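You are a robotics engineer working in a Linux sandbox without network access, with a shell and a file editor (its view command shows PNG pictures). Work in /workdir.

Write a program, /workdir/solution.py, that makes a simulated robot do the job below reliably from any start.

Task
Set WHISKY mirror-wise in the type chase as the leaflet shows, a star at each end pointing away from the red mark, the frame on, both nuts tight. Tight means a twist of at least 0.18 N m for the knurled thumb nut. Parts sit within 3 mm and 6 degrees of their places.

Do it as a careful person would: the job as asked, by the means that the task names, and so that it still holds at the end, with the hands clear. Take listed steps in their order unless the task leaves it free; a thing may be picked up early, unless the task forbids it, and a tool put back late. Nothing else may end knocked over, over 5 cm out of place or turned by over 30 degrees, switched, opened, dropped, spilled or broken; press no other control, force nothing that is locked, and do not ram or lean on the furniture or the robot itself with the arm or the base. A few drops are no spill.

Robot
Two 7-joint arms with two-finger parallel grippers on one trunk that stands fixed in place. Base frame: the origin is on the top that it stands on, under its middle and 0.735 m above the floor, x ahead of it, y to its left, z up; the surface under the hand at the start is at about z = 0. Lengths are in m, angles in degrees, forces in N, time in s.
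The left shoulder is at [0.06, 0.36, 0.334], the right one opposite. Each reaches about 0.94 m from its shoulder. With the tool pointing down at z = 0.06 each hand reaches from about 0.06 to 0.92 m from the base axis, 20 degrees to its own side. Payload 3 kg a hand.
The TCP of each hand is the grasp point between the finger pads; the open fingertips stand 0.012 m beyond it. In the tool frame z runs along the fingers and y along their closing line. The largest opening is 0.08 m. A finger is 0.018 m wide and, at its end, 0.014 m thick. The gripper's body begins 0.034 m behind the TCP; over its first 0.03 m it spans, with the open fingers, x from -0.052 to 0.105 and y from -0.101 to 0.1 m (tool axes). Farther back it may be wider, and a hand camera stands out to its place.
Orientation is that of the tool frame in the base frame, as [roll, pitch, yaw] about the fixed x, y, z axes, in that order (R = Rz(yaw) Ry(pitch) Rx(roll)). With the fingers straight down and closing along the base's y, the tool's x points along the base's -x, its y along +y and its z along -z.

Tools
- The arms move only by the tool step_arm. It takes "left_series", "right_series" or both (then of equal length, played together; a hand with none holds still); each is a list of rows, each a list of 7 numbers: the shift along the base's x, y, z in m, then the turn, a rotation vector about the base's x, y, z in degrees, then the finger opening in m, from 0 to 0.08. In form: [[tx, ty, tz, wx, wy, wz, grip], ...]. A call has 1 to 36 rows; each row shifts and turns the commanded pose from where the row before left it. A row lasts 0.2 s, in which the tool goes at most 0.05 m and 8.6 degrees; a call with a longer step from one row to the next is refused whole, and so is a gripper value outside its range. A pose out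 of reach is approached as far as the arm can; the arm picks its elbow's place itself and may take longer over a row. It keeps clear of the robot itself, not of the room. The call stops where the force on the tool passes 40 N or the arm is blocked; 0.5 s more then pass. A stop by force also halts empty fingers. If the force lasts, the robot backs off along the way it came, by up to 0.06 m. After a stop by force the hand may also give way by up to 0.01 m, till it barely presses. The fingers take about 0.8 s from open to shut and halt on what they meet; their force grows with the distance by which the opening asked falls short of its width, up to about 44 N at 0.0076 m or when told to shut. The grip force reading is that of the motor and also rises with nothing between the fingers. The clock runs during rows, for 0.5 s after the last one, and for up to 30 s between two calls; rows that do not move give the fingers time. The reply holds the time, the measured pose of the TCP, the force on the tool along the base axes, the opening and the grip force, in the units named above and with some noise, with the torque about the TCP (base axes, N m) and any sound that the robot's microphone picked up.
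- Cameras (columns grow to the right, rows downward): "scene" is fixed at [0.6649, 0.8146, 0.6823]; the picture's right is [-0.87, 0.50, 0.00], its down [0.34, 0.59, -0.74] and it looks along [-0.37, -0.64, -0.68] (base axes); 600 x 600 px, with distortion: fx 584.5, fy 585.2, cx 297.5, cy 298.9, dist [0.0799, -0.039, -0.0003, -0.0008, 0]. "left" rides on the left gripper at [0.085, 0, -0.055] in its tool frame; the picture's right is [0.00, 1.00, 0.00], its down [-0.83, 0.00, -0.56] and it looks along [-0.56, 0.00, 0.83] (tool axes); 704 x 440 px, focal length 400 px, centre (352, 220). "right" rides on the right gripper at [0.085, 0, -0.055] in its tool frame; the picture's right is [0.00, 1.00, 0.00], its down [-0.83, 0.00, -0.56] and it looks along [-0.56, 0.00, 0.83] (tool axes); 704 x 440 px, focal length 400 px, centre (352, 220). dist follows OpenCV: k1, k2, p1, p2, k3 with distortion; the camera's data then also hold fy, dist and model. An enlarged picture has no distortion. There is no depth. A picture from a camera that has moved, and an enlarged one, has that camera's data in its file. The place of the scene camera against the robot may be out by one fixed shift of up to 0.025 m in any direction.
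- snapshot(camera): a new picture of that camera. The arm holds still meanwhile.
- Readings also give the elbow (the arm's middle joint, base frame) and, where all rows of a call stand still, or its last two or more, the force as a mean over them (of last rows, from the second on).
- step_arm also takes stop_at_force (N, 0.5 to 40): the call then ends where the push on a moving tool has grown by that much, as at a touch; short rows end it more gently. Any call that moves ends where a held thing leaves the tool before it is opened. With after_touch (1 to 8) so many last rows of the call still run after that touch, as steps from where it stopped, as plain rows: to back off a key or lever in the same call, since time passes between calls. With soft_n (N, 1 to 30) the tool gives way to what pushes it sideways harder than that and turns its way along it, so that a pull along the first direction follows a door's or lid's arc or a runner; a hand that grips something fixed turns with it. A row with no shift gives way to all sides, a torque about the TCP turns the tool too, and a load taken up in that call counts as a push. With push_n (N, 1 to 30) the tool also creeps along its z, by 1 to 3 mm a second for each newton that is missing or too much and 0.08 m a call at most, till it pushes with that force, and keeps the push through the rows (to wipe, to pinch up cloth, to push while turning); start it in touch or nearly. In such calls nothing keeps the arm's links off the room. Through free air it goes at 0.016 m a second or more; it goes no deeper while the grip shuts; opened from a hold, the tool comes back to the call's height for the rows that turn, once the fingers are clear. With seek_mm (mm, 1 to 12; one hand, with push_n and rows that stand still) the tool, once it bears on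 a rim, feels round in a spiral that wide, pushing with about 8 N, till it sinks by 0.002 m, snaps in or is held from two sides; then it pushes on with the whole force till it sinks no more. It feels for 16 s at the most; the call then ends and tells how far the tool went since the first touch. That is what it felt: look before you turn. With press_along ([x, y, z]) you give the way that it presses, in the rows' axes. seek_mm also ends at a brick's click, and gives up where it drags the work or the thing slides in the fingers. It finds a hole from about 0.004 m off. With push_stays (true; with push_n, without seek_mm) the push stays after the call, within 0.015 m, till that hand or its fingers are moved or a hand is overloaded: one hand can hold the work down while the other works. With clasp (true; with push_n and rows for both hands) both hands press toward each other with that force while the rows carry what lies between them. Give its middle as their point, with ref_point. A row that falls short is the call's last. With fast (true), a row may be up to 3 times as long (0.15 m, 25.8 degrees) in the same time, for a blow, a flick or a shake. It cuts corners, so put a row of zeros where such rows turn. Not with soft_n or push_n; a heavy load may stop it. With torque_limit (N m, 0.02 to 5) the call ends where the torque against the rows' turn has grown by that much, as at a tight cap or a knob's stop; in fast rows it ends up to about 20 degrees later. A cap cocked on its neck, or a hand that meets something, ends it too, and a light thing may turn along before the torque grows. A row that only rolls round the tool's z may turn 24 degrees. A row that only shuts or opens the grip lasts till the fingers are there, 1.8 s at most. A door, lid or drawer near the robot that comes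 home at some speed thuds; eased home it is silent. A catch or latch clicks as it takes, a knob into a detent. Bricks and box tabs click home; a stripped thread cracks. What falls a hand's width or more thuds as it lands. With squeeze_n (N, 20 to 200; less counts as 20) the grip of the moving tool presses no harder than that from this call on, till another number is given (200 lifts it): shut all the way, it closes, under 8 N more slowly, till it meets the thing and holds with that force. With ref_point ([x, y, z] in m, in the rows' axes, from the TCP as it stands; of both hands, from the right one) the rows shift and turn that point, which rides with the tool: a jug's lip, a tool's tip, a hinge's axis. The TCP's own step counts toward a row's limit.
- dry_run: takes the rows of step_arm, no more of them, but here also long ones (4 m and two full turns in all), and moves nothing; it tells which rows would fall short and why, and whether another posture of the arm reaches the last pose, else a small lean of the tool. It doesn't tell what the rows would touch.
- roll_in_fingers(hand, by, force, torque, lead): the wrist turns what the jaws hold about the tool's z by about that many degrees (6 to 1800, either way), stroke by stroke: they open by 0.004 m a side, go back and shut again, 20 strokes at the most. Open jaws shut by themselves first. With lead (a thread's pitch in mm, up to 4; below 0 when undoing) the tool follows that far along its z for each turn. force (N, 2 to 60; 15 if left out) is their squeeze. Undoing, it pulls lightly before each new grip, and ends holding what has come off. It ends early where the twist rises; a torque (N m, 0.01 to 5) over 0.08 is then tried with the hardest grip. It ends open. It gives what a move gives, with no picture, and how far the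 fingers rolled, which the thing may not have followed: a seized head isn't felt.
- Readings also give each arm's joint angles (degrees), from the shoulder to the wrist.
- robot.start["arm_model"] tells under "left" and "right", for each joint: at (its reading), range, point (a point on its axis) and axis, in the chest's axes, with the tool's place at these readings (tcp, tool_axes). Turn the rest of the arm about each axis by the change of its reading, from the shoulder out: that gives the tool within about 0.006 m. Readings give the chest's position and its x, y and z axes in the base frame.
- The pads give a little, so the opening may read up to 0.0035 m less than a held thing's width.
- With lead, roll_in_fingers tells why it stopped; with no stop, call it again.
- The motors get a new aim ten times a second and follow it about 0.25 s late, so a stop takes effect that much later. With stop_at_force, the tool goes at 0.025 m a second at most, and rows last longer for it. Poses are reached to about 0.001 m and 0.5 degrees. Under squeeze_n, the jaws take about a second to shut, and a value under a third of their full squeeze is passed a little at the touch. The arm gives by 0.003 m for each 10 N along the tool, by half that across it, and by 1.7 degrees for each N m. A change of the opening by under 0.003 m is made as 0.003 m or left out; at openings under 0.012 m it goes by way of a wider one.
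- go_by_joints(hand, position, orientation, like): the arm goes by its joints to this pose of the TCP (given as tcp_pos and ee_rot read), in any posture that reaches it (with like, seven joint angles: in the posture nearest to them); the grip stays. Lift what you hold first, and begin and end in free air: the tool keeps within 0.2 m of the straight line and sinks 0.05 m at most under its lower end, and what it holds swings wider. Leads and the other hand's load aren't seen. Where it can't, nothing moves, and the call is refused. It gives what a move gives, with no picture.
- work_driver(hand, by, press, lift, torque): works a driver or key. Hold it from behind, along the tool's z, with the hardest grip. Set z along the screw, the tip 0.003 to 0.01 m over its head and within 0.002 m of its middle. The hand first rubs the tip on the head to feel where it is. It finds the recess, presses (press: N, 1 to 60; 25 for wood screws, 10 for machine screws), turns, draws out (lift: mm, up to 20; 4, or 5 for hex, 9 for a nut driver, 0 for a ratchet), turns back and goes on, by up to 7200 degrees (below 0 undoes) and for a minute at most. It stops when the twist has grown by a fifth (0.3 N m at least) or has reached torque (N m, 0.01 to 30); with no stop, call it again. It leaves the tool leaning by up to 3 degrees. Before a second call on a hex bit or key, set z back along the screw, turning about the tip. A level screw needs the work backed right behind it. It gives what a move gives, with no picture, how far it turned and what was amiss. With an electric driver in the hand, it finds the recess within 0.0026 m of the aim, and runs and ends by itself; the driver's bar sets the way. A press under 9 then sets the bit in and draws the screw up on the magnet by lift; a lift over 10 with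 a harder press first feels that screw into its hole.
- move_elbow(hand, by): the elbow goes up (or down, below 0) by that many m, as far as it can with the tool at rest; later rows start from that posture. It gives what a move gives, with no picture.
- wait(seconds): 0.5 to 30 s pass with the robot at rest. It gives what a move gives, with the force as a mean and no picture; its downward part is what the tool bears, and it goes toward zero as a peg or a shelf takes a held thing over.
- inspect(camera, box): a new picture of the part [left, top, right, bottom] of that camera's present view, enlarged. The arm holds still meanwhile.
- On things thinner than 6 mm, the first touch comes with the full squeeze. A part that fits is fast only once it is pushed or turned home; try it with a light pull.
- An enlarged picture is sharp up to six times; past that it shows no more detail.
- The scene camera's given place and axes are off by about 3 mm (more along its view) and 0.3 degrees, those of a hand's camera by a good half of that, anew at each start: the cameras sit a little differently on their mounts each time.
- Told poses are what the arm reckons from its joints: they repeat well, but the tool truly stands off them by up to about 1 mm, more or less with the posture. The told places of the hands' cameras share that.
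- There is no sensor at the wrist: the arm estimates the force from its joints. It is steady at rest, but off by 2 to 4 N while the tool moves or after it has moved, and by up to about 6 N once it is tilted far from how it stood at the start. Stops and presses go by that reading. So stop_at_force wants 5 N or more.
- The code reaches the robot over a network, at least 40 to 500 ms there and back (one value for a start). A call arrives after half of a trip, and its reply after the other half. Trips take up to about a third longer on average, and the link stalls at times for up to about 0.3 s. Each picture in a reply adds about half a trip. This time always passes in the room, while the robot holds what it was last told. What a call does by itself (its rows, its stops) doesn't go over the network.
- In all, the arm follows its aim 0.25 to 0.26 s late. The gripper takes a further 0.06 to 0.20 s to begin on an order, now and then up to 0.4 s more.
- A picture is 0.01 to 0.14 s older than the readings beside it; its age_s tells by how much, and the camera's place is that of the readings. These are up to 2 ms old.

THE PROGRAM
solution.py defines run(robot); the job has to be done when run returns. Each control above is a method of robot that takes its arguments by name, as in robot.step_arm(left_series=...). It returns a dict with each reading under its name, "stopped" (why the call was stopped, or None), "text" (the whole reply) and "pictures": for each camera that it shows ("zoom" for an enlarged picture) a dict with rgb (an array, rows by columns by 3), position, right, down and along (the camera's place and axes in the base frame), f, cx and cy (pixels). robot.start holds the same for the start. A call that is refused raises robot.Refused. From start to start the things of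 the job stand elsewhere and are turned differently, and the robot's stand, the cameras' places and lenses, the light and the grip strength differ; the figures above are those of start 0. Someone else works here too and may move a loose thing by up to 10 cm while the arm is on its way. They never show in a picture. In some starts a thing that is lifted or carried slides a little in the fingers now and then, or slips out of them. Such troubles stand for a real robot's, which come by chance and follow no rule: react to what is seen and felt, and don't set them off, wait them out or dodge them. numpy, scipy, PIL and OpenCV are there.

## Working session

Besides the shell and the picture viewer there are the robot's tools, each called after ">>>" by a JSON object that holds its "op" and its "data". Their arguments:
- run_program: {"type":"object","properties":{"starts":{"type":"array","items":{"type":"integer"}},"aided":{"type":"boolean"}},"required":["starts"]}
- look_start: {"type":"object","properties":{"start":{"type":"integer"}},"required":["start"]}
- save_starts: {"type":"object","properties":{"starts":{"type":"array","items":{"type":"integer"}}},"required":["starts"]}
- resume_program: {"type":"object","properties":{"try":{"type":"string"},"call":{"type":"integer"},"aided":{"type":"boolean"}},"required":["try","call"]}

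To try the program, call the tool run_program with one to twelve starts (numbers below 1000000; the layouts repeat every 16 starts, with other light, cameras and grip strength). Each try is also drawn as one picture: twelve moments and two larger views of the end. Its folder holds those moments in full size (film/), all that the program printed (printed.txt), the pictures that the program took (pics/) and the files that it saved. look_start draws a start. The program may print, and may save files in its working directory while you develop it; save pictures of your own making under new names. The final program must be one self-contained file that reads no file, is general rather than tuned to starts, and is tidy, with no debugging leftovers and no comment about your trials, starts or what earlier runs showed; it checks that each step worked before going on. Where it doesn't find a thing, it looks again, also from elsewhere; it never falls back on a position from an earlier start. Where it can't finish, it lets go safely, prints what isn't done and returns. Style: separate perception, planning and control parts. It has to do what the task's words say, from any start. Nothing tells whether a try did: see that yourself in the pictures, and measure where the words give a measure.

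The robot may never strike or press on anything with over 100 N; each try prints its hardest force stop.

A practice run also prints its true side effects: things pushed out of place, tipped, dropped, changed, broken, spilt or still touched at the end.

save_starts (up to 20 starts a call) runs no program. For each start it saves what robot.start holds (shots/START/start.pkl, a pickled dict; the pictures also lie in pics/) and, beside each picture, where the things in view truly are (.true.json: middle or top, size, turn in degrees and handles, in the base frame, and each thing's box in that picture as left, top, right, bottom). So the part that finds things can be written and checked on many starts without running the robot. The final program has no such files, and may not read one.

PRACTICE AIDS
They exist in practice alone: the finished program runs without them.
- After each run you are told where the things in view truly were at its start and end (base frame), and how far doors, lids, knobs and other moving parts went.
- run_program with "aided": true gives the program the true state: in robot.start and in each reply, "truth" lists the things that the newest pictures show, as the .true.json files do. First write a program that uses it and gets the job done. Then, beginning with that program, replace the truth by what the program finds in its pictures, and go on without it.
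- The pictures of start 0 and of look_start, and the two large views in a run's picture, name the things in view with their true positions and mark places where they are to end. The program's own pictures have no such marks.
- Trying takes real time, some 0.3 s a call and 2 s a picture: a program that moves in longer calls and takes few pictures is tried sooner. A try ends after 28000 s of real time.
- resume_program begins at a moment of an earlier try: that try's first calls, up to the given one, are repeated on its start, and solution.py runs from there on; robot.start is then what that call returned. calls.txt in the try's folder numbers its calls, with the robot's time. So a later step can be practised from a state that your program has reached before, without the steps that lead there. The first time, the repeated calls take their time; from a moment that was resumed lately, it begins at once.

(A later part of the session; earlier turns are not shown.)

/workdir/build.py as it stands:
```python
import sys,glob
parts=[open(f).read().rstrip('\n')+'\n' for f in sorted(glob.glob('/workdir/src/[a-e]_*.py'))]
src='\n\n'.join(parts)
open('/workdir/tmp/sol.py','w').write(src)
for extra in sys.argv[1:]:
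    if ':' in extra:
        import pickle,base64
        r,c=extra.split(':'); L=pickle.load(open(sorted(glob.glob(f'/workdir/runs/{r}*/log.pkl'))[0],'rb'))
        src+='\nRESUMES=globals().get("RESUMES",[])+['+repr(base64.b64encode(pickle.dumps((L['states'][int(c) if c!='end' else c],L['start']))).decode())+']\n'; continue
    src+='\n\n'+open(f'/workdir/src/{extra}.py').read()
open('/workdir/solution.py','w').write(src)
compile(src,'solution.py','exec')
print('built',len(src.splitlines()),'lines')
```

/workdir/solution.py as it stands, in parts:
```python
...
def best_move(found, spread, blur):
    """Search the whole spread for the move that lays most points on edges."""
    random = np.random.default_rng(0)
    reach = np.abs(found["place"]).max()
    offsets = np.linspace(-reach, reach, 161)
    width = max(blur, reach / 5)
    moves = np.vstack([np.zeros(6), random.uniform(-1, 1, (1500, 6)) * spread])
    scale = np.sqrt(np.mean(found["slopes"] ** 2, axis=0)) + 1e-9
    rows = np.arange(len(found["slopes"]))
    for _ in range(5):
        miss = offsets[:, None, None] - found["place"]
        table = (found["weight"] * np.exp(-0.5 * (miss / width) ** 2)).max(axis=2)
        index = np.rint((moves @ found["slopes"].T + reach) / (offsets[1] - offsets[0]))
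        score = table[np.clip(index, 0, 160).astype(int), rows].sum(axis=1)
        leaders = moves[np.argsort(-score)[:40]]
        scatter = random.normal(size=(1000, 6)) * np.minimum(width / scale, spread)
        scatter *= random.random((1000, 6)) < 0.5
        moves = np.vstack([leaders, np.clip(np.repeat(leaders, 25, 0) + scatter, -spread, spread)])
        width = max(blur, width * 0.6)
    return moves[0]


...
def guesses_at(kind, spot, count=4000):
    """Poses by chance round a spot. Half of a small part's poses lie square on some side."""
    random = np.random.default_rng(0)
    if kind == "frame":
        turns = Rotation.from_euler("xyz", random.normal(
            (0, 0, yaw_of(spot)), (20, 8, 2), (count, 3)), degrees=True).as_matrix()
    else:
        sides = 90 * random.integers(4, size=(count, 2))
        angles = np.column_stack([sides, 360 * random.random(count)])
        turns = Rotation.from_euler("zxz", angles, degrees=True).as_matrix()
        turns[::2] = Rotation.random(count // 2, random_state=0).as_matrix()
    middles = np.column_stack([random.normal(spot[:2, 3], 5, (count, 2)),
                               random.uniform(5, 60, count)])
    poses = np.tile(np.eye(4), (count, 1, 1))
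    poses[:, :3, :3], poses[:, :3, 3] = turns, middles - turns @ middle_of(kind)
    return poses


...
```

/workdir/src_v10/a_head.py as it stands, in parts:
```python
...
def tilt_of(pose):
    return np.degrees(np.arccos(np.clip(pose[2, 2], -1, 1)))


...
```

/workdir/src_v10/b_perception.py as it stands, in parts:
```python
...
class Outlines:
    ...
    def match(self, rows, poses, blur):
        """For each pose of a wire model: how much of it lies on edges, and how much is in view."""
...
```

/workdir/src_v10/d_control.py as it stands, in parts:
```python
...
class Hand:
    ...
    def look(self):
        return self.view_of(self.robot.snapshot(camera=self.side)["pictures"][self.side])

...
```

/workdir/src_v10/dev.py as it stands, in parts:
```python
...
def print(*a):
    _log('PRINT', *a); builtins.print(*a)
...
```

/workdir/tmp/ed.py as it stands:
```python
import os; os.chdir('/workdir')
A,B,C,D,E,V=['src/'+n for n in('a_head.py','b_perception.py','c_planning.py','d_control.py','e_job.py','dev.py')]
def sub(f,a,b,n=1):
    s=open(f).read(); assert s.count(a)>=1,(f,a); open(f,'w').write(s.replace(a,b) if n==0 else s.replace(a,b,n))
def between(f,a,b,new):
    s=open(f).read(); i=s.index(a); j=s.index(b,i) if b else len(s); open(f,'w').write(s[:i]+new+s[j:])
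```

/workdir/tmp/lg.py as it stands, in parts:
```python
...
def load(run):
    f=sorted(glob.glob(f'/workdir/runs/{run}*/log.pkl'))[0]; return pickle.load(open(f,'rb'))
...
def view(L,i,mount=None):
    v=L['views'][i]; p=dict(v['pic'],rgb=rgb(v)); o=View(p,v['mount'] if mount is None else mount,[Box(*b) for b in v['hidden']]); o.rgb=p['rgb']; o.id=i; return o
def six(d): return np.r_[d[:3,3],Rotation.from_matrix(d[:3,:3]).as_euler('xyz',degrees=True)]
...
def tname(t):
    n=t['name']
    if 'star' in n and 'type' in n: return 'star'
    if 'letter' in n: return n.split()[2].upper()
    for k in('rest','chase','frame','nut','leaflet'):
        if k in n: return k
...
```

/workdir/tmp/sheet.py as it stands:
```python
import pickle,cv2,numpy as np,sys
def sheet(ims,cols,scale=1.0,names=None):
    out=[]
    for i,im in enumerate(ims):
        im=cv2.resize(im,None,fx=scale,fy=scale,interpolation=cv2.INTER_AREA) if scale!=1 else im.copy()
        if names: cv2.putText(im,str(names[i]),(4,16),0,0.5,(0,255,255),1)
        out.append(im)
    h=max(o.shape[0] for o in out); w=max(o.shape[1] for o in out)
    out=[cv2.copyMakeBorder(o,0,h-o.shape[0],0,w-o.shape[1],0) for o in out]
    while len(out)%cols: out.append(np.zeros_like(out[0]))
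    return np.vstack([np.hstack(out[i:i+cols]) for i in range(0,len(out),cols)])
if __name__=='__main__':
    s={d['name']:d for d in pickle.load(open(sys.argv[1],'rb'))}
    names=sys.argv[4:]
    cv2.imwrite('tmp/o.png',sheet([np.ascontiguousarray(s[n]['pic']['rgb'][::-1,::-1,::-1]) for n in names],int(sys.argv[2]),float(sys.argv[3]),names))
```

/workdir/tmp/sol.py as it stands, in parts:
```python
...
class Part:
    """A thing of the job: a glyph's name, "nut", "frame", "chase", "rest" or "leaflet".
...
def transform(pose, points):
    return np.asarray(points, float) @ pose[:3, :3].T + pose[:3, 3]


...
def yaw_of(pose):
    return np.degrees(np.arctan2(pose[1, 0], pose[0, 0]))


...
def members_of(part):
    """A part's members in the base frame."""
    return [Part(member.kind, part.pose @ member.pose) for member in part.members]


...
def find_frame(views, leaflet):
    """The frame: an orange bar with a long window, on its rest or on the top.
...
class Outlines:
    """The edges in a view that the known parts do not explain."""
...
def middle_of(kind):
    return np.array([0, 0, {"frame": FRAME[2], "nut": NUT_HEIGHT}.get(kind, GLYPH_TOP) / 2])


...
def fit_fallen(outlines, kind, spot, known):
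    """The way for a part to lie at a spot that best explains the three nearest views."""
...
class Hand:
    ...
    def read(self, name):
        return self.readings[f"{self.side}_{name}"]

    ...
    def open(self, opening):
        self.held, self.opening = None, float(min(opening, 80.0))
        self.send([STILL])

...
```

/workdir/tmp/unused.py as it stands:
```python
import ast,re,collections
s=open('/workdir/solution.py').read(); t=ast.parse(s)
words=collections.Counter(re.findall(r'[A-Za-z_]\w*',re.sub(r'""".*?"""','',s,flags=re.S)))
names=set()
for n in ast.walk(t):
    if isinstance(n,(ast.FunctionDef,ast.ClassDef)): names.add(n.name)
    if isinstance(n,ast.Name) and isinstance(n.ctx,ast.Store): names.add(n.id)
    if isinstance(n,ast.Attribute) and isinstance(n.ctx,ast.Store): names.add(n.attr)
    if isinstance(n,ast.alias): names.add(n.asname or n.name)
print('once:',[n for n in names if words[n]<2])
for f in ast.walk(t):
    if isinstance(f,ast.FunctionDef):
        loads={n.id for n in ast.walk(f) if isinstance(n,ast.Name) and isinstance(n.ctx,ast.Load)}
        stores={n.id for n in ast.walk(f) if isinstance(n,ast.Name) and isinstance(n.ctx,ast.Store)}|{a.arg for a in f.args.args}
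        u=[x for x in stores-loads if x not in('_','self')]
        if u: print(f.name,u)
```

```bash
cd /workdir; sed -n 1,60p runs/049_start82/log.txt | cut -c1-200; python3 build.py; python3 - <<'E'
import sys; sys.path.insert(0,'/workdir/tmp')
from lg import *
L=load('049_start82')
for i,v in enumerate(L['views'][:16]): print(i,v['who'],v['pic']['f'],v['call'])
E
```

```text
#2 558s l open<recover<experiment n1 [408.4 246.6  99.9] h-135.3 p8.3 F[1.5, -0.4, -2.8] Tz-0.17 w65.7 q[-12, 1, 27, 162, -31, 15, -90]  
#4 562s l follow<go_by<travel n15 [440.6 209.7 395.3] h-45.4 p0.0 F[-0.9, -0.4, -1.7] Tz-0.07 w79.8 q[-14, -31, 30, 136, 16, 73, -38]  
#6 view 0 look<survey<recover f400
#8 565s l follow<go_by<travel n8 [287.7 121.9 356.4] h-44.9 p33.5 F[-0.7, 0.6, -0.9] Tz0.09 w79.8 q[2, -23, 40, 131, 9, 100, -11]  
#12 view 1 look_sharply<survey<recover f799
#14 570s l follow<go_by<travel n8 [408.  242.3 356.6] h-44.9 p34.4 F[-0.6, -0.3, -1.0] Tz0.05 w79.8 q[-6, -13, 30, 126, -7, 97, -23]  
#18 view 2 look_sharply<survey<recover f799
#20 576s l follow<go_by<travel n8 [528.5 362.1 357.2] h-44.9 p34.0 F[0.5, -0.5, 0.0] Tz0.11 w79.8 q[-13, 2, 22, 111, -20, 95, -33]  
#24 view 3 look_sharply<survey<recover f799
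   fit0 chase confirm<locate_fixtures<survey move [ 0.    0.53  0.    0.   -0.   -0.14] support [0.28 0.43 0.29 0.36 0.23 0.47] truth -0.2 0.8 0.0 yaw 0.0 tilt 0
   fit1 frame find_frame<take_stock<survey move [-2.58  0.09  0.   -0.   -0.   -0.04] support [0.16 0.29 0.13 0.33 0.12 0.29] truth 2.3 9.5 -8.0 yaw -0.0 tilt 53
   fit2 frame find_frame<take_stock<survey move [-6.8   8.21  0.    0.    0.   -0.11] support [0.15 0.32 0.15 0.31 0.14 0.27] truth 6.5 2.9 -22.0 yaw -0.1 tilt 53
   seen chase 0.88 [ 387.52  231.75    0.      0.     -0.   -134.85] truth -0.2 0.2 0.0 yaw 0.1 tilt 0
   seen leaflet 0.83 [ 565.72  105.1    -0.     -0.      0.   -131.44] truth -6.4 -1.1 -0.0 yaw 0.6 tilt 0
   seen nut 0.79 [351.73  41.81   0.     0.     0.     0.  ] truth -2.1 -0.4 0.0 yaw 1.0 tilt 0
   seen nut 0.59 [321.37   5.12   0.    -0.    -0.    -0.  ] truth 2.9 -2.6 0.0 yaw 2.0 tilt 0
   seen frame FALLEN 0.35 [402.86 230.32  57.37  63.92  -0.88  47.96] truth -5.9 -1.4 35.4 yaw -0.0 tilt 53
#26 592s l follow<go_by<travel n16 [402.5 246.7 110.6] h-135.0 p-0.1 F[1.5, 0.6, -1.0] Tz-0.06 w79.8 q[6, -2, 13, 163, 2, 19, -119]  
#27 view 4 look<look_at_line<measure_line f400
   fit3 chase measure_chase<measure_chase<measure_line move [ 0.37 -0.07  0.18  0.    0.   -0.02] support [0.35 0.63 0.54 0.56 0.48 0.54] truth 0.2 0.2 0.2 yaw 0.1 tilt 0
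   fit4 star measure_member<measure_line<set_frame move [ 0.8  -0.3  -0.    0.    0.   -0.49] support [0.2  0.49 0.22 0.45 0.12 0.21] truth 1.2 0.3 0.2 yaw -0.4 tilt 0
   fit5 W measure_member<measure_line<set_frame move [ 0.42  0.16  0.   -0.   -0.   -1.4 ] support [0.18 0.33 0.18 0.31 0.18 0.17] truth 0.1 0.7 0.2 yaw -1.3 tilt 0
   fit6 H measure_member<measure_line<set_frame move [ 0.97  0.25 -0.    0.    0.    0.17] support [0.12 0.27 0.12 0.25 0.09 0.13] truth -0.2 0.1 0.2 yaw 0.3 tilt 0
   fit7 I measure_member<measure_line<set_frame move [ 1.1   1.46  0.   -0.    0.   -1.53] support [0.06 0.34 0.06 0.27 0.05 0.05] truth 0.3 1.2 0.2 yaw -1.4 tilt 0
   fit8 S measure_member<measure_line<set_frame move [ 1.27 -0.04  0.    0.    0.   -4.48] support [0.12 0.26 0.12 0.27 0.12 0.07] truth -0.4 0.3 0.2 yaw -4.3 tilt 0
   fit9 K measure_member<measure_line<set_frame move [ 1.09  0.41 -0.    0.    0.    0.72] support [0.11 0.27 0.1  0.23 0.11 0.15] truth -0.0 0.8 0.2 yaw 0.8 tilt 0
   fit10 Y measure_member<measure_line<set_frame move [ 1.01  0.67  0.   -0.   -0.    1.75] support [0.07 0.42 0.06 0.4  0.07 0.15] truth -0.4 0.3 0.2 yaw 1.9 tilt 0
   fit11 star measure_member<measure_line<set_frame move [-0.79  0.38  0.    0.    0.   -0.68] support [0.1  0.36 0.07 0.29 0.08 0.17] truth -0.5 0.7 0.2 yaw -0.6 tilt 0
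#29 604s l follow<go_by<travel n36 [400.3 232.2  99.6] h48.1 p0.0 F[-0.5, 0.2, -2.4] Tz-0.04 w19.5 q[-31, 0, 51, 163, -1, 17, 69]  
#30 view 5 look<take<take_any f400
   fit12 frame measure_fallen<take<take_any move [-0.35 -1.79 -0.8   2.7  -0.34  1.28] support [0.05 0.55 0.57 0.61 0.52 0.51] truth -5.6 -1.4 33.4 yaw 0.2 tilt 53
#31 606s l follow<take<take_any n3 [398.5 231.1  98.6] h48.1 p0.0 F[-0.6, -0.5, 0.1] Tz-0.04 w19.5 q[-30, 0, 51, 163, -1, 16, 70]  
#32 608s l feel_to<take<take_any n7 [398.  230.1  74.2] h47.7 p-0.0 F[-0.4, 1.3, 0.1] Tz0.0 w19.5 q[-28, 9, 43, 161, -26, 14, 87]  
#33 609s l settle<take<take_any n5 [398.8 231.1  74.3] h47.7 p-0.0 F[0.7, 0.3, 0.2] Tz-0.02 w19.5 q[-28, 9, 43, 161, -26, 14, 87]  
#34 611s l shut<take<take_any n2 [398.8 231.1  74.5] h47.7 p-0.0 F[0.5, -0.2, 1.7] Tz-0.03 w0.0 q[-28, 9, 43, 161, -26, 14, 87]  
#35 612s l open<take<take_any n1 [398.5 231.1  73.4] h47.7 p-0.0 F[0.5, 0.8, -0.5] Tz-0.02 w20.1 q[-28, 9, 42, 161, -27, 14, 88]  
PRINT Setback: the fingers did not get the frame.
#36 613s l open<recover<attempt n1 [398.5 231.1  73.3] h47.7 p-0.0 F[0.5, 0.8, -0.4] Tz-0.02 w27.9 q[-28, 9, 42, 161, -27, 14, 88]  
#37 614s l lift<recover<attempt n4 [399.  230.3 100. ] h47.7 p-0.0 F[1.5, -0.7, -1.3] Tz-0.05 w27.9 q[-35, 0, 56, 163, -1, 17, 69]  
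#39 618s l follow<go_by<travel n16 [440.  211.3 395.8] h-44.7 p0.0 F[0.3, -0.5, -1.8] Tz-0.03 w79.8 q[-8, -30, 25, 136, 13, 72, -35]  
#40 view 6 look<survey<recover f400
#42 620s l follow<go_by<travel n8 [288.  121.5 356.9] h-45.0 p34.0 F[1.0, 0.8, -0.5] Tz0.09 w79.8 q[-3, -24, 44, 130, 10, 101, -13]  
#47 view 7 look_sharply<survey<recover f799
#49 627s l follow<go_by<travel n8 [408.1 241.7 357. ] h-45.0 p34.0 F[-1.9, -0.5, -1.1] Tz0.04 w79.8 q[-2, -13, 25, 126, -8, 97, -23]  
#53 view 8 look_sharply<survey<recover f799
#55 632s l follow<go_by<travel n8 [527.8 361.8 356.7] h-45.0 p34.1 F[-0.5, -0.4, -1.4] Tz0.12 w79.8 q[-9, 2, 17, 112, -20, 95, -32]  
#59 view 9 look_sharply<survey<recover f799
   fit13 chase confirm<locate_fixtures<survey move [-0.06  0.56  0.   -0.    0.   -0.02] support [0.34 0.49 0.33 0.46 0.32 0.46] truth 0.1 0.7 0.0 yaw 0.1 tilt 0
   fit14 frame confirm<find_in_place<locate_fixtures move [-1.58 -0.1  -0.    0.    0.    1.04] support [0.26 0.37 0.23 0.25 0.19 0.28] truth 2.8 -17.5 0.5 yaw 0.2 tilt 53
   fit15 frame find_frame<take_stock<survey move [-6.21  7.69 -0.    0.   -0.    0.9 ] support [0.24 0.52 0.32 0.44 0.29 0.35] truth 7.0 -10.0 -8.0 yaw -0.1 tilt 53
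   fit16 frame find_frame<take_stock<survey move [-5.93  7.39  0.   -0.    0.    0.57] support [0.18 0.56 0.19 0.5  0.14 0.42] truth 6.7 -8.4 -22.0 yaw -0.4 tilt 53
   seen chase 0.88 [ 387.64  231.18    0.      0.      0.   -134.89] truth 0.1 0.7 0.0 yaw 0.1 tilt 0
   seen leaflet 0.83 [ 565.72  105.1    -0.     -0.      0.   -131.44] truth -6.4 -1.1 -0.0 yaw 0.6 tilt 0
   seen nut 0.81 [351.74  41.63  -0.     0.    -0.     0.  ] truth -2.2 -0.3 -0.0 yaw 1.0 tilt 0
   seen nut 0.60 [319.15   6.55   0.    -0.     0.    -0.  ] truth 1.0 -0.7 0.0 yaw 2.0 tilt 0
   seen frame FALLEN 0.54 [403.33 221.96  36.26  61.12  -0.32  46.  ] truth -0.2 0.3 14.3 yaw 0.0 tilt 53
#61 646s l follow<go_by<travel n16 [403.4 246.6 109.6] h-135.0 p0.2 F[3.3, 0.3, -0.3] Tz-0.07 w79.8 q[9, -2, 9, 163, 1, 19, -117]  
#62 view 10 look<look_at_line<measure_line f400
   fit17 chase measure_chase<measure_chase<measure_line move [ 0.24 -0.5   0.23  0.    0.    0.04] support [0.46 0.52 0.52 0.46 0.48 0.44] truth 0.4 0.2 0.2 yaw 0.2 tilt 0
   fit18 star measure_member<measure_line<set_frame move [ 0.68 -0.24 -0.    0.    0.   -0.65] support [0.24 0.6  0.26 0.57 0.12 0.21] truth 1.2 0.5 0.2 yaw -0.5 tilt 0
built 2250 lines
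0 look<survey<recover 399.7 6
1 look_sharply<survey<recover 799.3 12
2 look_sharply<survey<recover 799.3 18
3 look_sharply<survey<recover 799.3 24
4 look<look_at_line<measure_line 399.7 27
5 look<take<take_any 399.7 30
6 look<survey<recover 399.7 40
7 look_sharply<survey<recover 799.3 47
8 look_sharply<survey<recover 799.3 53
9 look_sharply<survey<recover 799.3 59
10 look<look_at_line<measure_line 399.7 62
11 look<take<take_any 399.7 65
12 look<set_down<fetch 399.7 71
13 look<survey<fetch 399.7 81
14 look_sharply<survey<fetch 799.3 87
15 look_sharply<survey<fetch 799.3 93
```

```bash
cd /workdir; cat > tmp/t38.py <<'E'
import sys; sys.path.insert(0,'/workdir/tmp')
from lg import *
import time
L=load('049_start82')
def part(f): return f and Part(f[0],f[1],f[2],tuple(map(part,f[3])),*f[4:])
src=open('/workdir/tmp/sol.py').read()
for ids,call in (((1,2,3),26),((7,8,9),61),((14,15,16),None)):
    V=[view(L,i) for i in ids]
    c=max(k for k in L['states'] if k!='end' and k<=L['views'][ids[-1]]['call']+1)
    st=L['states'][c]
    ch=part(st['chase']); known=[ch,part(st['leaflet']),part(st['rest']),*members_of(ch)]+[p for p in map(part,st['loose']) if p.kind!='frame']
    T=[t for t in L['views'][ids[1]]['truth'] if tname(t)=='frame'][0]
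    print('truth',T['centre'],T['tilt'],T['yaw'])
    flat=find_frame([view(L,ids[0]-1)]+V,part(st['leaflet']))
    O=[Outlines(v,known) for v in V]
    for sd,sp in ((20,5),(35,5),(35,8),(45,8)):
        def g(kind,spot,count=4000):
            random=np.random.default_rng(0)
            turns=Rotation.from_euler("xyz",random.normal((0,0,yaw_of(spot)),(sd,8,2),(count,3)),degrees=True).as_matrix()
            middles=np.column_stack([random.normal(spot[:2,3],sp,(count,2)),random.uniform(5,60,count)])
            poses=np.tile(np.eye(4),(count,1,1)); poses[:,:3,:3],poses[:,:3,3]=turns,middles-turns@middle_of(kind)
            return poses
        sol.guesses_at=g
        p=fit_fallen(O,'frame',flat.pose,known)
        print(sd,sp,transform(p.pose,middle_of('frame')),six(p.pose)[3:],round(p.score,2))
E
python3 tmp/t38.py
```

```text
truth [0.4, 0.225, 0.042] 53 -132.0
20 5 [405.51 227.9   59.13] [63.92 -0.88 47.96] 0.35
35 5 [400.16 221.86  58.49] [63.89  3.08 47.46] 0.36
35 8 [400.16 221.9   58.75] [63.92  2.94 47.47] 0.36
45 8 [398.28 219.29  55.92] [63.77 -0.66 47.97] 0.33
truth [0.403, 0.222, 0.042] 53 -134.0
20 5 [405.85 219.51  38.19] [61.12 -0.32 46.  ] 0.54
35 5 [406.51 219.95  36.91] [61.09  2.05 45.66] 0.5
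35 8 [403.64 221.71  42.42] [53.97 -0.06 45.99] 0.8
45 8 [403.64 221.7   42.41] [53.96 -0.05 45.99] 0.8
truth [0.241, 0.075, 0.011] 3 -10.0
20 5 [241.55  74.42  11.51] [ -0.36   3.29 170.35] 0.85
35 5 [241.55  74.42  11.51] [ -0.35   3.29 170.35] 0.85
35 8 [241.54  74.42  11.51] [ -0.35   3.29 170.35] 0.85
45 8 [241.55  74.42  11.51] [ -0.36   3.3  170.35] 0.85
```

```bash
cd /workdir; grep -l "seen frame FALLEN" runs/*/log.txt; cat > tmp/t39.py <<'E'
import sys; sys.path.insert(0,'/workdir/tmp')
from lg import *
import subprocess,re
from multiprocessing import Pool
def part(f): return f and Part(f[0],f[1],f[2],tuple(map(part,f[3])),*f[4:])
def job(f):
    out=[]
    L=pickle.load(open(f.replace('log.txt','log.pkl'),'rb')); ids=[]
    for l in open(f):
        m=re.match(r'#\d+ view (\d+) look(_sharply)?<survey',l)
        if m: ids=(ids if m[2] else [])+[int(m[1])]
        if 'seen frame FALLEN' in l and len(ids)>=4:
            V=[view(L,i) for i in ids]
            c=max(k for k in L['states'] if k!='end' and k<=L['views'][ids[-1]]['call']+1); st=L['states'][c]
            ch=part(st['chase']); known=[p for p in [ch,part(st['leaflet']),part(st['rest']),*members_of(ch)] if p]+[p for p in map(part,st['loose']) if p.kind!='frame']
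            T=[t for t in L['views'][ids[2]]['truth'] if tname(t)=='frame']
            flat=find_frame(V,part(st['leaflet'])); O=[Outlines(v,known) for v in V[1:]]
            out.append(f"{f} truth {T and (T[0]['centre'],T[0]['tilt'])}")
            if not flat: continue
            for sd,sp in ((20,5),(35,8)):
                def g(kind,spot,count=4000):
                    random=np.random.default_rng(0)
                    turns=Rotation.from_euler("xyz",random.normal((0,0,yaw_of(spot)),(sd,8,2),(count,3)),degrees=True).as_matrix()
                    middles=np.column_stack([random.normal(spot[:2,3],sp,(count,2)),random.uniform(5,60,count)])
                    poses=np.tile(np.eye(4),(count,1,1)); poses[:,:3,:3],poses[:,:3,3]=turns,middles-turns@middle_of(kind)
                    return poses
                sol.guesses_at=g
                p=fit_fallen(O,'frame',flat.pose,known)
                out.append(f"   {sd} {sp} {transform(p.pose,middle_of('frame'))} {tilt_of(p.pose):.0f} {p.score:.2f}")
    return '\n'.join(out)
F=subprocess.getoutput('grep -l "seen frame FALLEN" /workdir/runs/*/log.txt').split()
with Pool(4) as P:
    for r in P.map(job,F): print(r)
E
timeout 550 python3 tmp/t39.py
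```

```text
runs/036_start6/log.txt
runs/037_start15/log.txt
runs/038_start1/log.txt
runs/038_start15/log.txt
runs/039_start1/log.txt
runs/041_start15/log.txt
runs/043_start43/log.txt
runs/048_start82/log.txt
runs/049_start82/log.txt
/workdir/runs/036_start6/log.txt truth ([0.544, 0.285, 0.017], 6)
   20 5 [544.42 285.26  16.57] 5 0.81
   35 8 [544.42 285.26  16.57] 5 0.81
/workdir/runs/036_start6/log.txt truth ([0.546, 0.286, 0.017], 6)
   20 5 [546.27 286.04  16.14] 6 0.78
   35 8 [546.27 286.04  16.14] 6 0.78
/workdir/runs/036_start6/log.txt truth ([0.546, 0.286, 0.017], 6)
   20 5 [546.23 286.08  16.4 ] 6 0.80
   35 8 [546.23 286.08  16.41] 6 0.80
/workdir/runs/037_start15/log.txt truth ([0.449, 0.251, 0.015], 32)
   20 5 [449.31 252.02  15.56] 33 0.61
   35 8 [449.29 252.04  15.57] 33 0.60
/workdir/runs/037_start15/log.txt truth ([0.452, 0.248, 0.011], 19)
   20 5 [452.99 249.28  11.18] 19 0.69
   35 8 [452.98 249.28  11.19] 19 0.70
/workdir/runs/038_start1/log.txt truth ([0.496, 0.267, 0.011], 19)
   20 5 [495.58 264.84  11.21] 19 0.70
   35 8 [495.58 264.84  11.21] 19 0.70
/workdir/runs/038_start1/log.txt truth ([0.496, 0.267, 0.011], 19)
   20 5 [495.67 264.98  11.45] 20 0.69
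   35 8 [495.66 264.98  11.46] 20 0.69
/workdir/runs/038_start1/log.txt truth ([0.496, 0.267, 0.011], 19)
   20 5 [495.97 264.76  10.86] 19 0.63
   35 8 [495.97 264.76  10.87] 19 0.64
/workdir/runs/038_start1/log.txt truth ([0.496, 0.267, 0.011], 19)
   20 5 [495.74 264.9   11.  ] 19 0.71
   35 8 [495.75 264.89  11.  ] 19 0.71
/workdir/runs/038_start1/log.txt truth ([0.496, 0.267, 0.011], 19)
   20 5 [495.75 265.09  10.85] 19 0.73
   35 8 [495.75 265.09  10.85] 19 0.73
/workdir/runs/038_start1/log.txt truth ([0.496, 0.267, 0.011], 19)
   20 5 [495.67 265.13  11.04] 19 0.73
   35 8 [495.67 265.13  11.04] 19 0.73
/workdir/runs/038_start15/log.txt truth ([0.43, 0.227, 0.011], 19)
   20 5 [430.11 227.87  10.95] 19 0.63
   35 8 [430.11 227.88  10.96] 19 0.63
/workdir/runs/038_start15/log.txt truth ([0.43, 0.227, 0.011], 19)
   20 5 [430.05 227.8   10.97] 19 0.70
   35 8 [430.05 227.8   10.97] 19 0.70
/workdir/runs/038_start15/log.txt truth ([0.43, 0.227, 0.011], 19)
   20 5 [429.99 227.96  11.23] 19 0.63
   35 8 [429.99 227.96  11.22] 19 0.63
/workdir/runs/038_start15/log.txt truth ([0.43, 0.227, 0.011], 19)
   20 5 [429.52 228.48  10.94] 19 0.65
   35 8 [429.56 228.43  10.92] 19 0.65
/workdir/runs/038_start15/log.txt truth ([0.43, 0.227, 0.011], 19)
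   20 5 [429.45 228.54  11.28] 19 0.66
   35 8 [429.44 228.55  11.29] 19 0.66
/workdir/runs/038_start15/log.txt truth ([0.43, 0.227, 0.011], 19)
   20 5 [429.99 227.73  10.55] 18 0.66
   35 8 [430.   227.74  10.53] 18 0.66
/workdir/runs/039_start1/log.txt truth ([0.496, 0.267, 0.011], 19)
   20 5 [495.67 265.06  11.08] 19 0.70
   35 8 [495.66 265.06  11.08] 19 0.70
/workdir/runs/041_start15/log.txt truth ([0.43, 0.227, 0.011], 19)
   20 5 [429.94 228.09  11.25] 19 0.69
   35 8 [429.95 228.09  11.25] 19 0.69
/workdir/runs/043_start43/log.txt truth ([0.457, 0.189, 0.01], 16)
   20 5 [457.14 188.65   9.93] 16 0.86
   35 8 [457.14 188.65   9.93] 16 0.86
/workdir/runs/043_start43/log.txt truth ([0.454, 0.191, 0.011], 18)
   20 5 [453.85 191.26  10.24] 18 0.83
   35 8 [453.85 191.26  10.24] 18 0.83
/workdir/runs/048_start82/log.txt truth ([0.4, 0.225, 0.042], 53)
   20 5 [400.95 224.5   41.98] 54 0.80
   35 8 [400.95 224.5   41.98] 54 0.80
/workdir/runs/048_start82/log.txt truth ([0.4, 0.225, 0.042], 53)
   20 5 [400.78 224.41  42.14] 54 0.78
   35 8 [400.77 224.4   42.14] 54 0.78
/workdir/runs/048_start82/log.txt truth ([0.401, 0.225, 0.042], 53)
   20 5 [401.82 224.06  41.95] 54 0.79
   35 8 [401.83 224.07  41.98] 54 0.79
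/workdir/runs/048_start82/log.txt truth ([0.402, 0.224, 0.042], 53)
   20 5 [402.26 223.48  42.04] 54 0.76
   35 8 [402.26 223.49  42.06] 54 0.76
/workdir/runs/048_start82/log.txt truth ([0.401, 0.225, 0.042], 53)
   20 5 [401.43 224.61  42.05] 54 0.81
   35 8 [401.42 224.61  42.05] 54 0.81
/workdir/runs/048_start82/log.txt truth ([0.401, 0.225, 0.042], 53)
   20 5 [401.27 224.17  41.94] 54 0.75
   35 8 [401.4  224.32  41.99] 54 0.76
/workdir/runs/048_start82/log.txt truth ([0.401, 0.225, 0.042], 53)
   20 5 [401.6  224.82  42.12] 54 0.76
   35 8 [401.6  224.82  42.12] 54 0.76
/workdir/runs/049_start82/log.txt truth ([0.4, 0.225, 0.042], 53)
   20 5 [405.51 227.9   59.13] 64 0.35
   35 8 [400.16 221.9   58.75] 64 0.36
/workdir/runs/049_start82/log.txt truth ([0.403, 0.222, 0.042], 53)
   20 5 [405.85 219.51  38.19] 61 0.54
   35 8 [403.64 221.71  42.42] 54 0.80
/workdir/runs/049_start82/log.txt truth ([0.241, 0.075, 0.011], 3)
   20 5 [241.38  74.88  12.49] 3 0.74
   35 8 [241.39  74.88  12.49] 3 0.74
```

```bash
cd /workdir; cat > tmp/e42.py <<'E'
from ed import *
sub(B, '''    random = np.random.default_rng(0)
    if kind == "frame":
        turns = Rotation.from_euler("xyz", random.normal(
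            (0, 0, yaw_of(spot)), (20, 8, 2), (count, 3)), degrees=True).as_matrix()''',
'''    random, scatter = np.random.default_rng(0), 8 if kind == "frame" else 5
    if kind == "frame":
        turns = Rotation.from_euler("xyz", random.normal(
            (0, 0, yaw_of(spot)), (35, 8, 2), (count, 3)), degrees=True).as_matrix()''')
sub(B, "random.normal(spot[:2, 3], 5, (count, 2))", "random.normal(spot[:2, 3], scatter, (count, 2))")
E
(cd tmp; python3 e42.py); python3 build.py; awk 'length>100' solution.py; python3 tmp/unused.py; python3 -m py_compile solution.py && echo ok; grep -n "pickle\|open(\"\|truth\|DEV" solution.py | head; rm -rf src_v10; cp -r src src_v10; md5sum solution.py
```

```text
built 2250 lines
once: []
ok
4cd9b63a443a1843770dd1f28d4bff0c  solution.py
```

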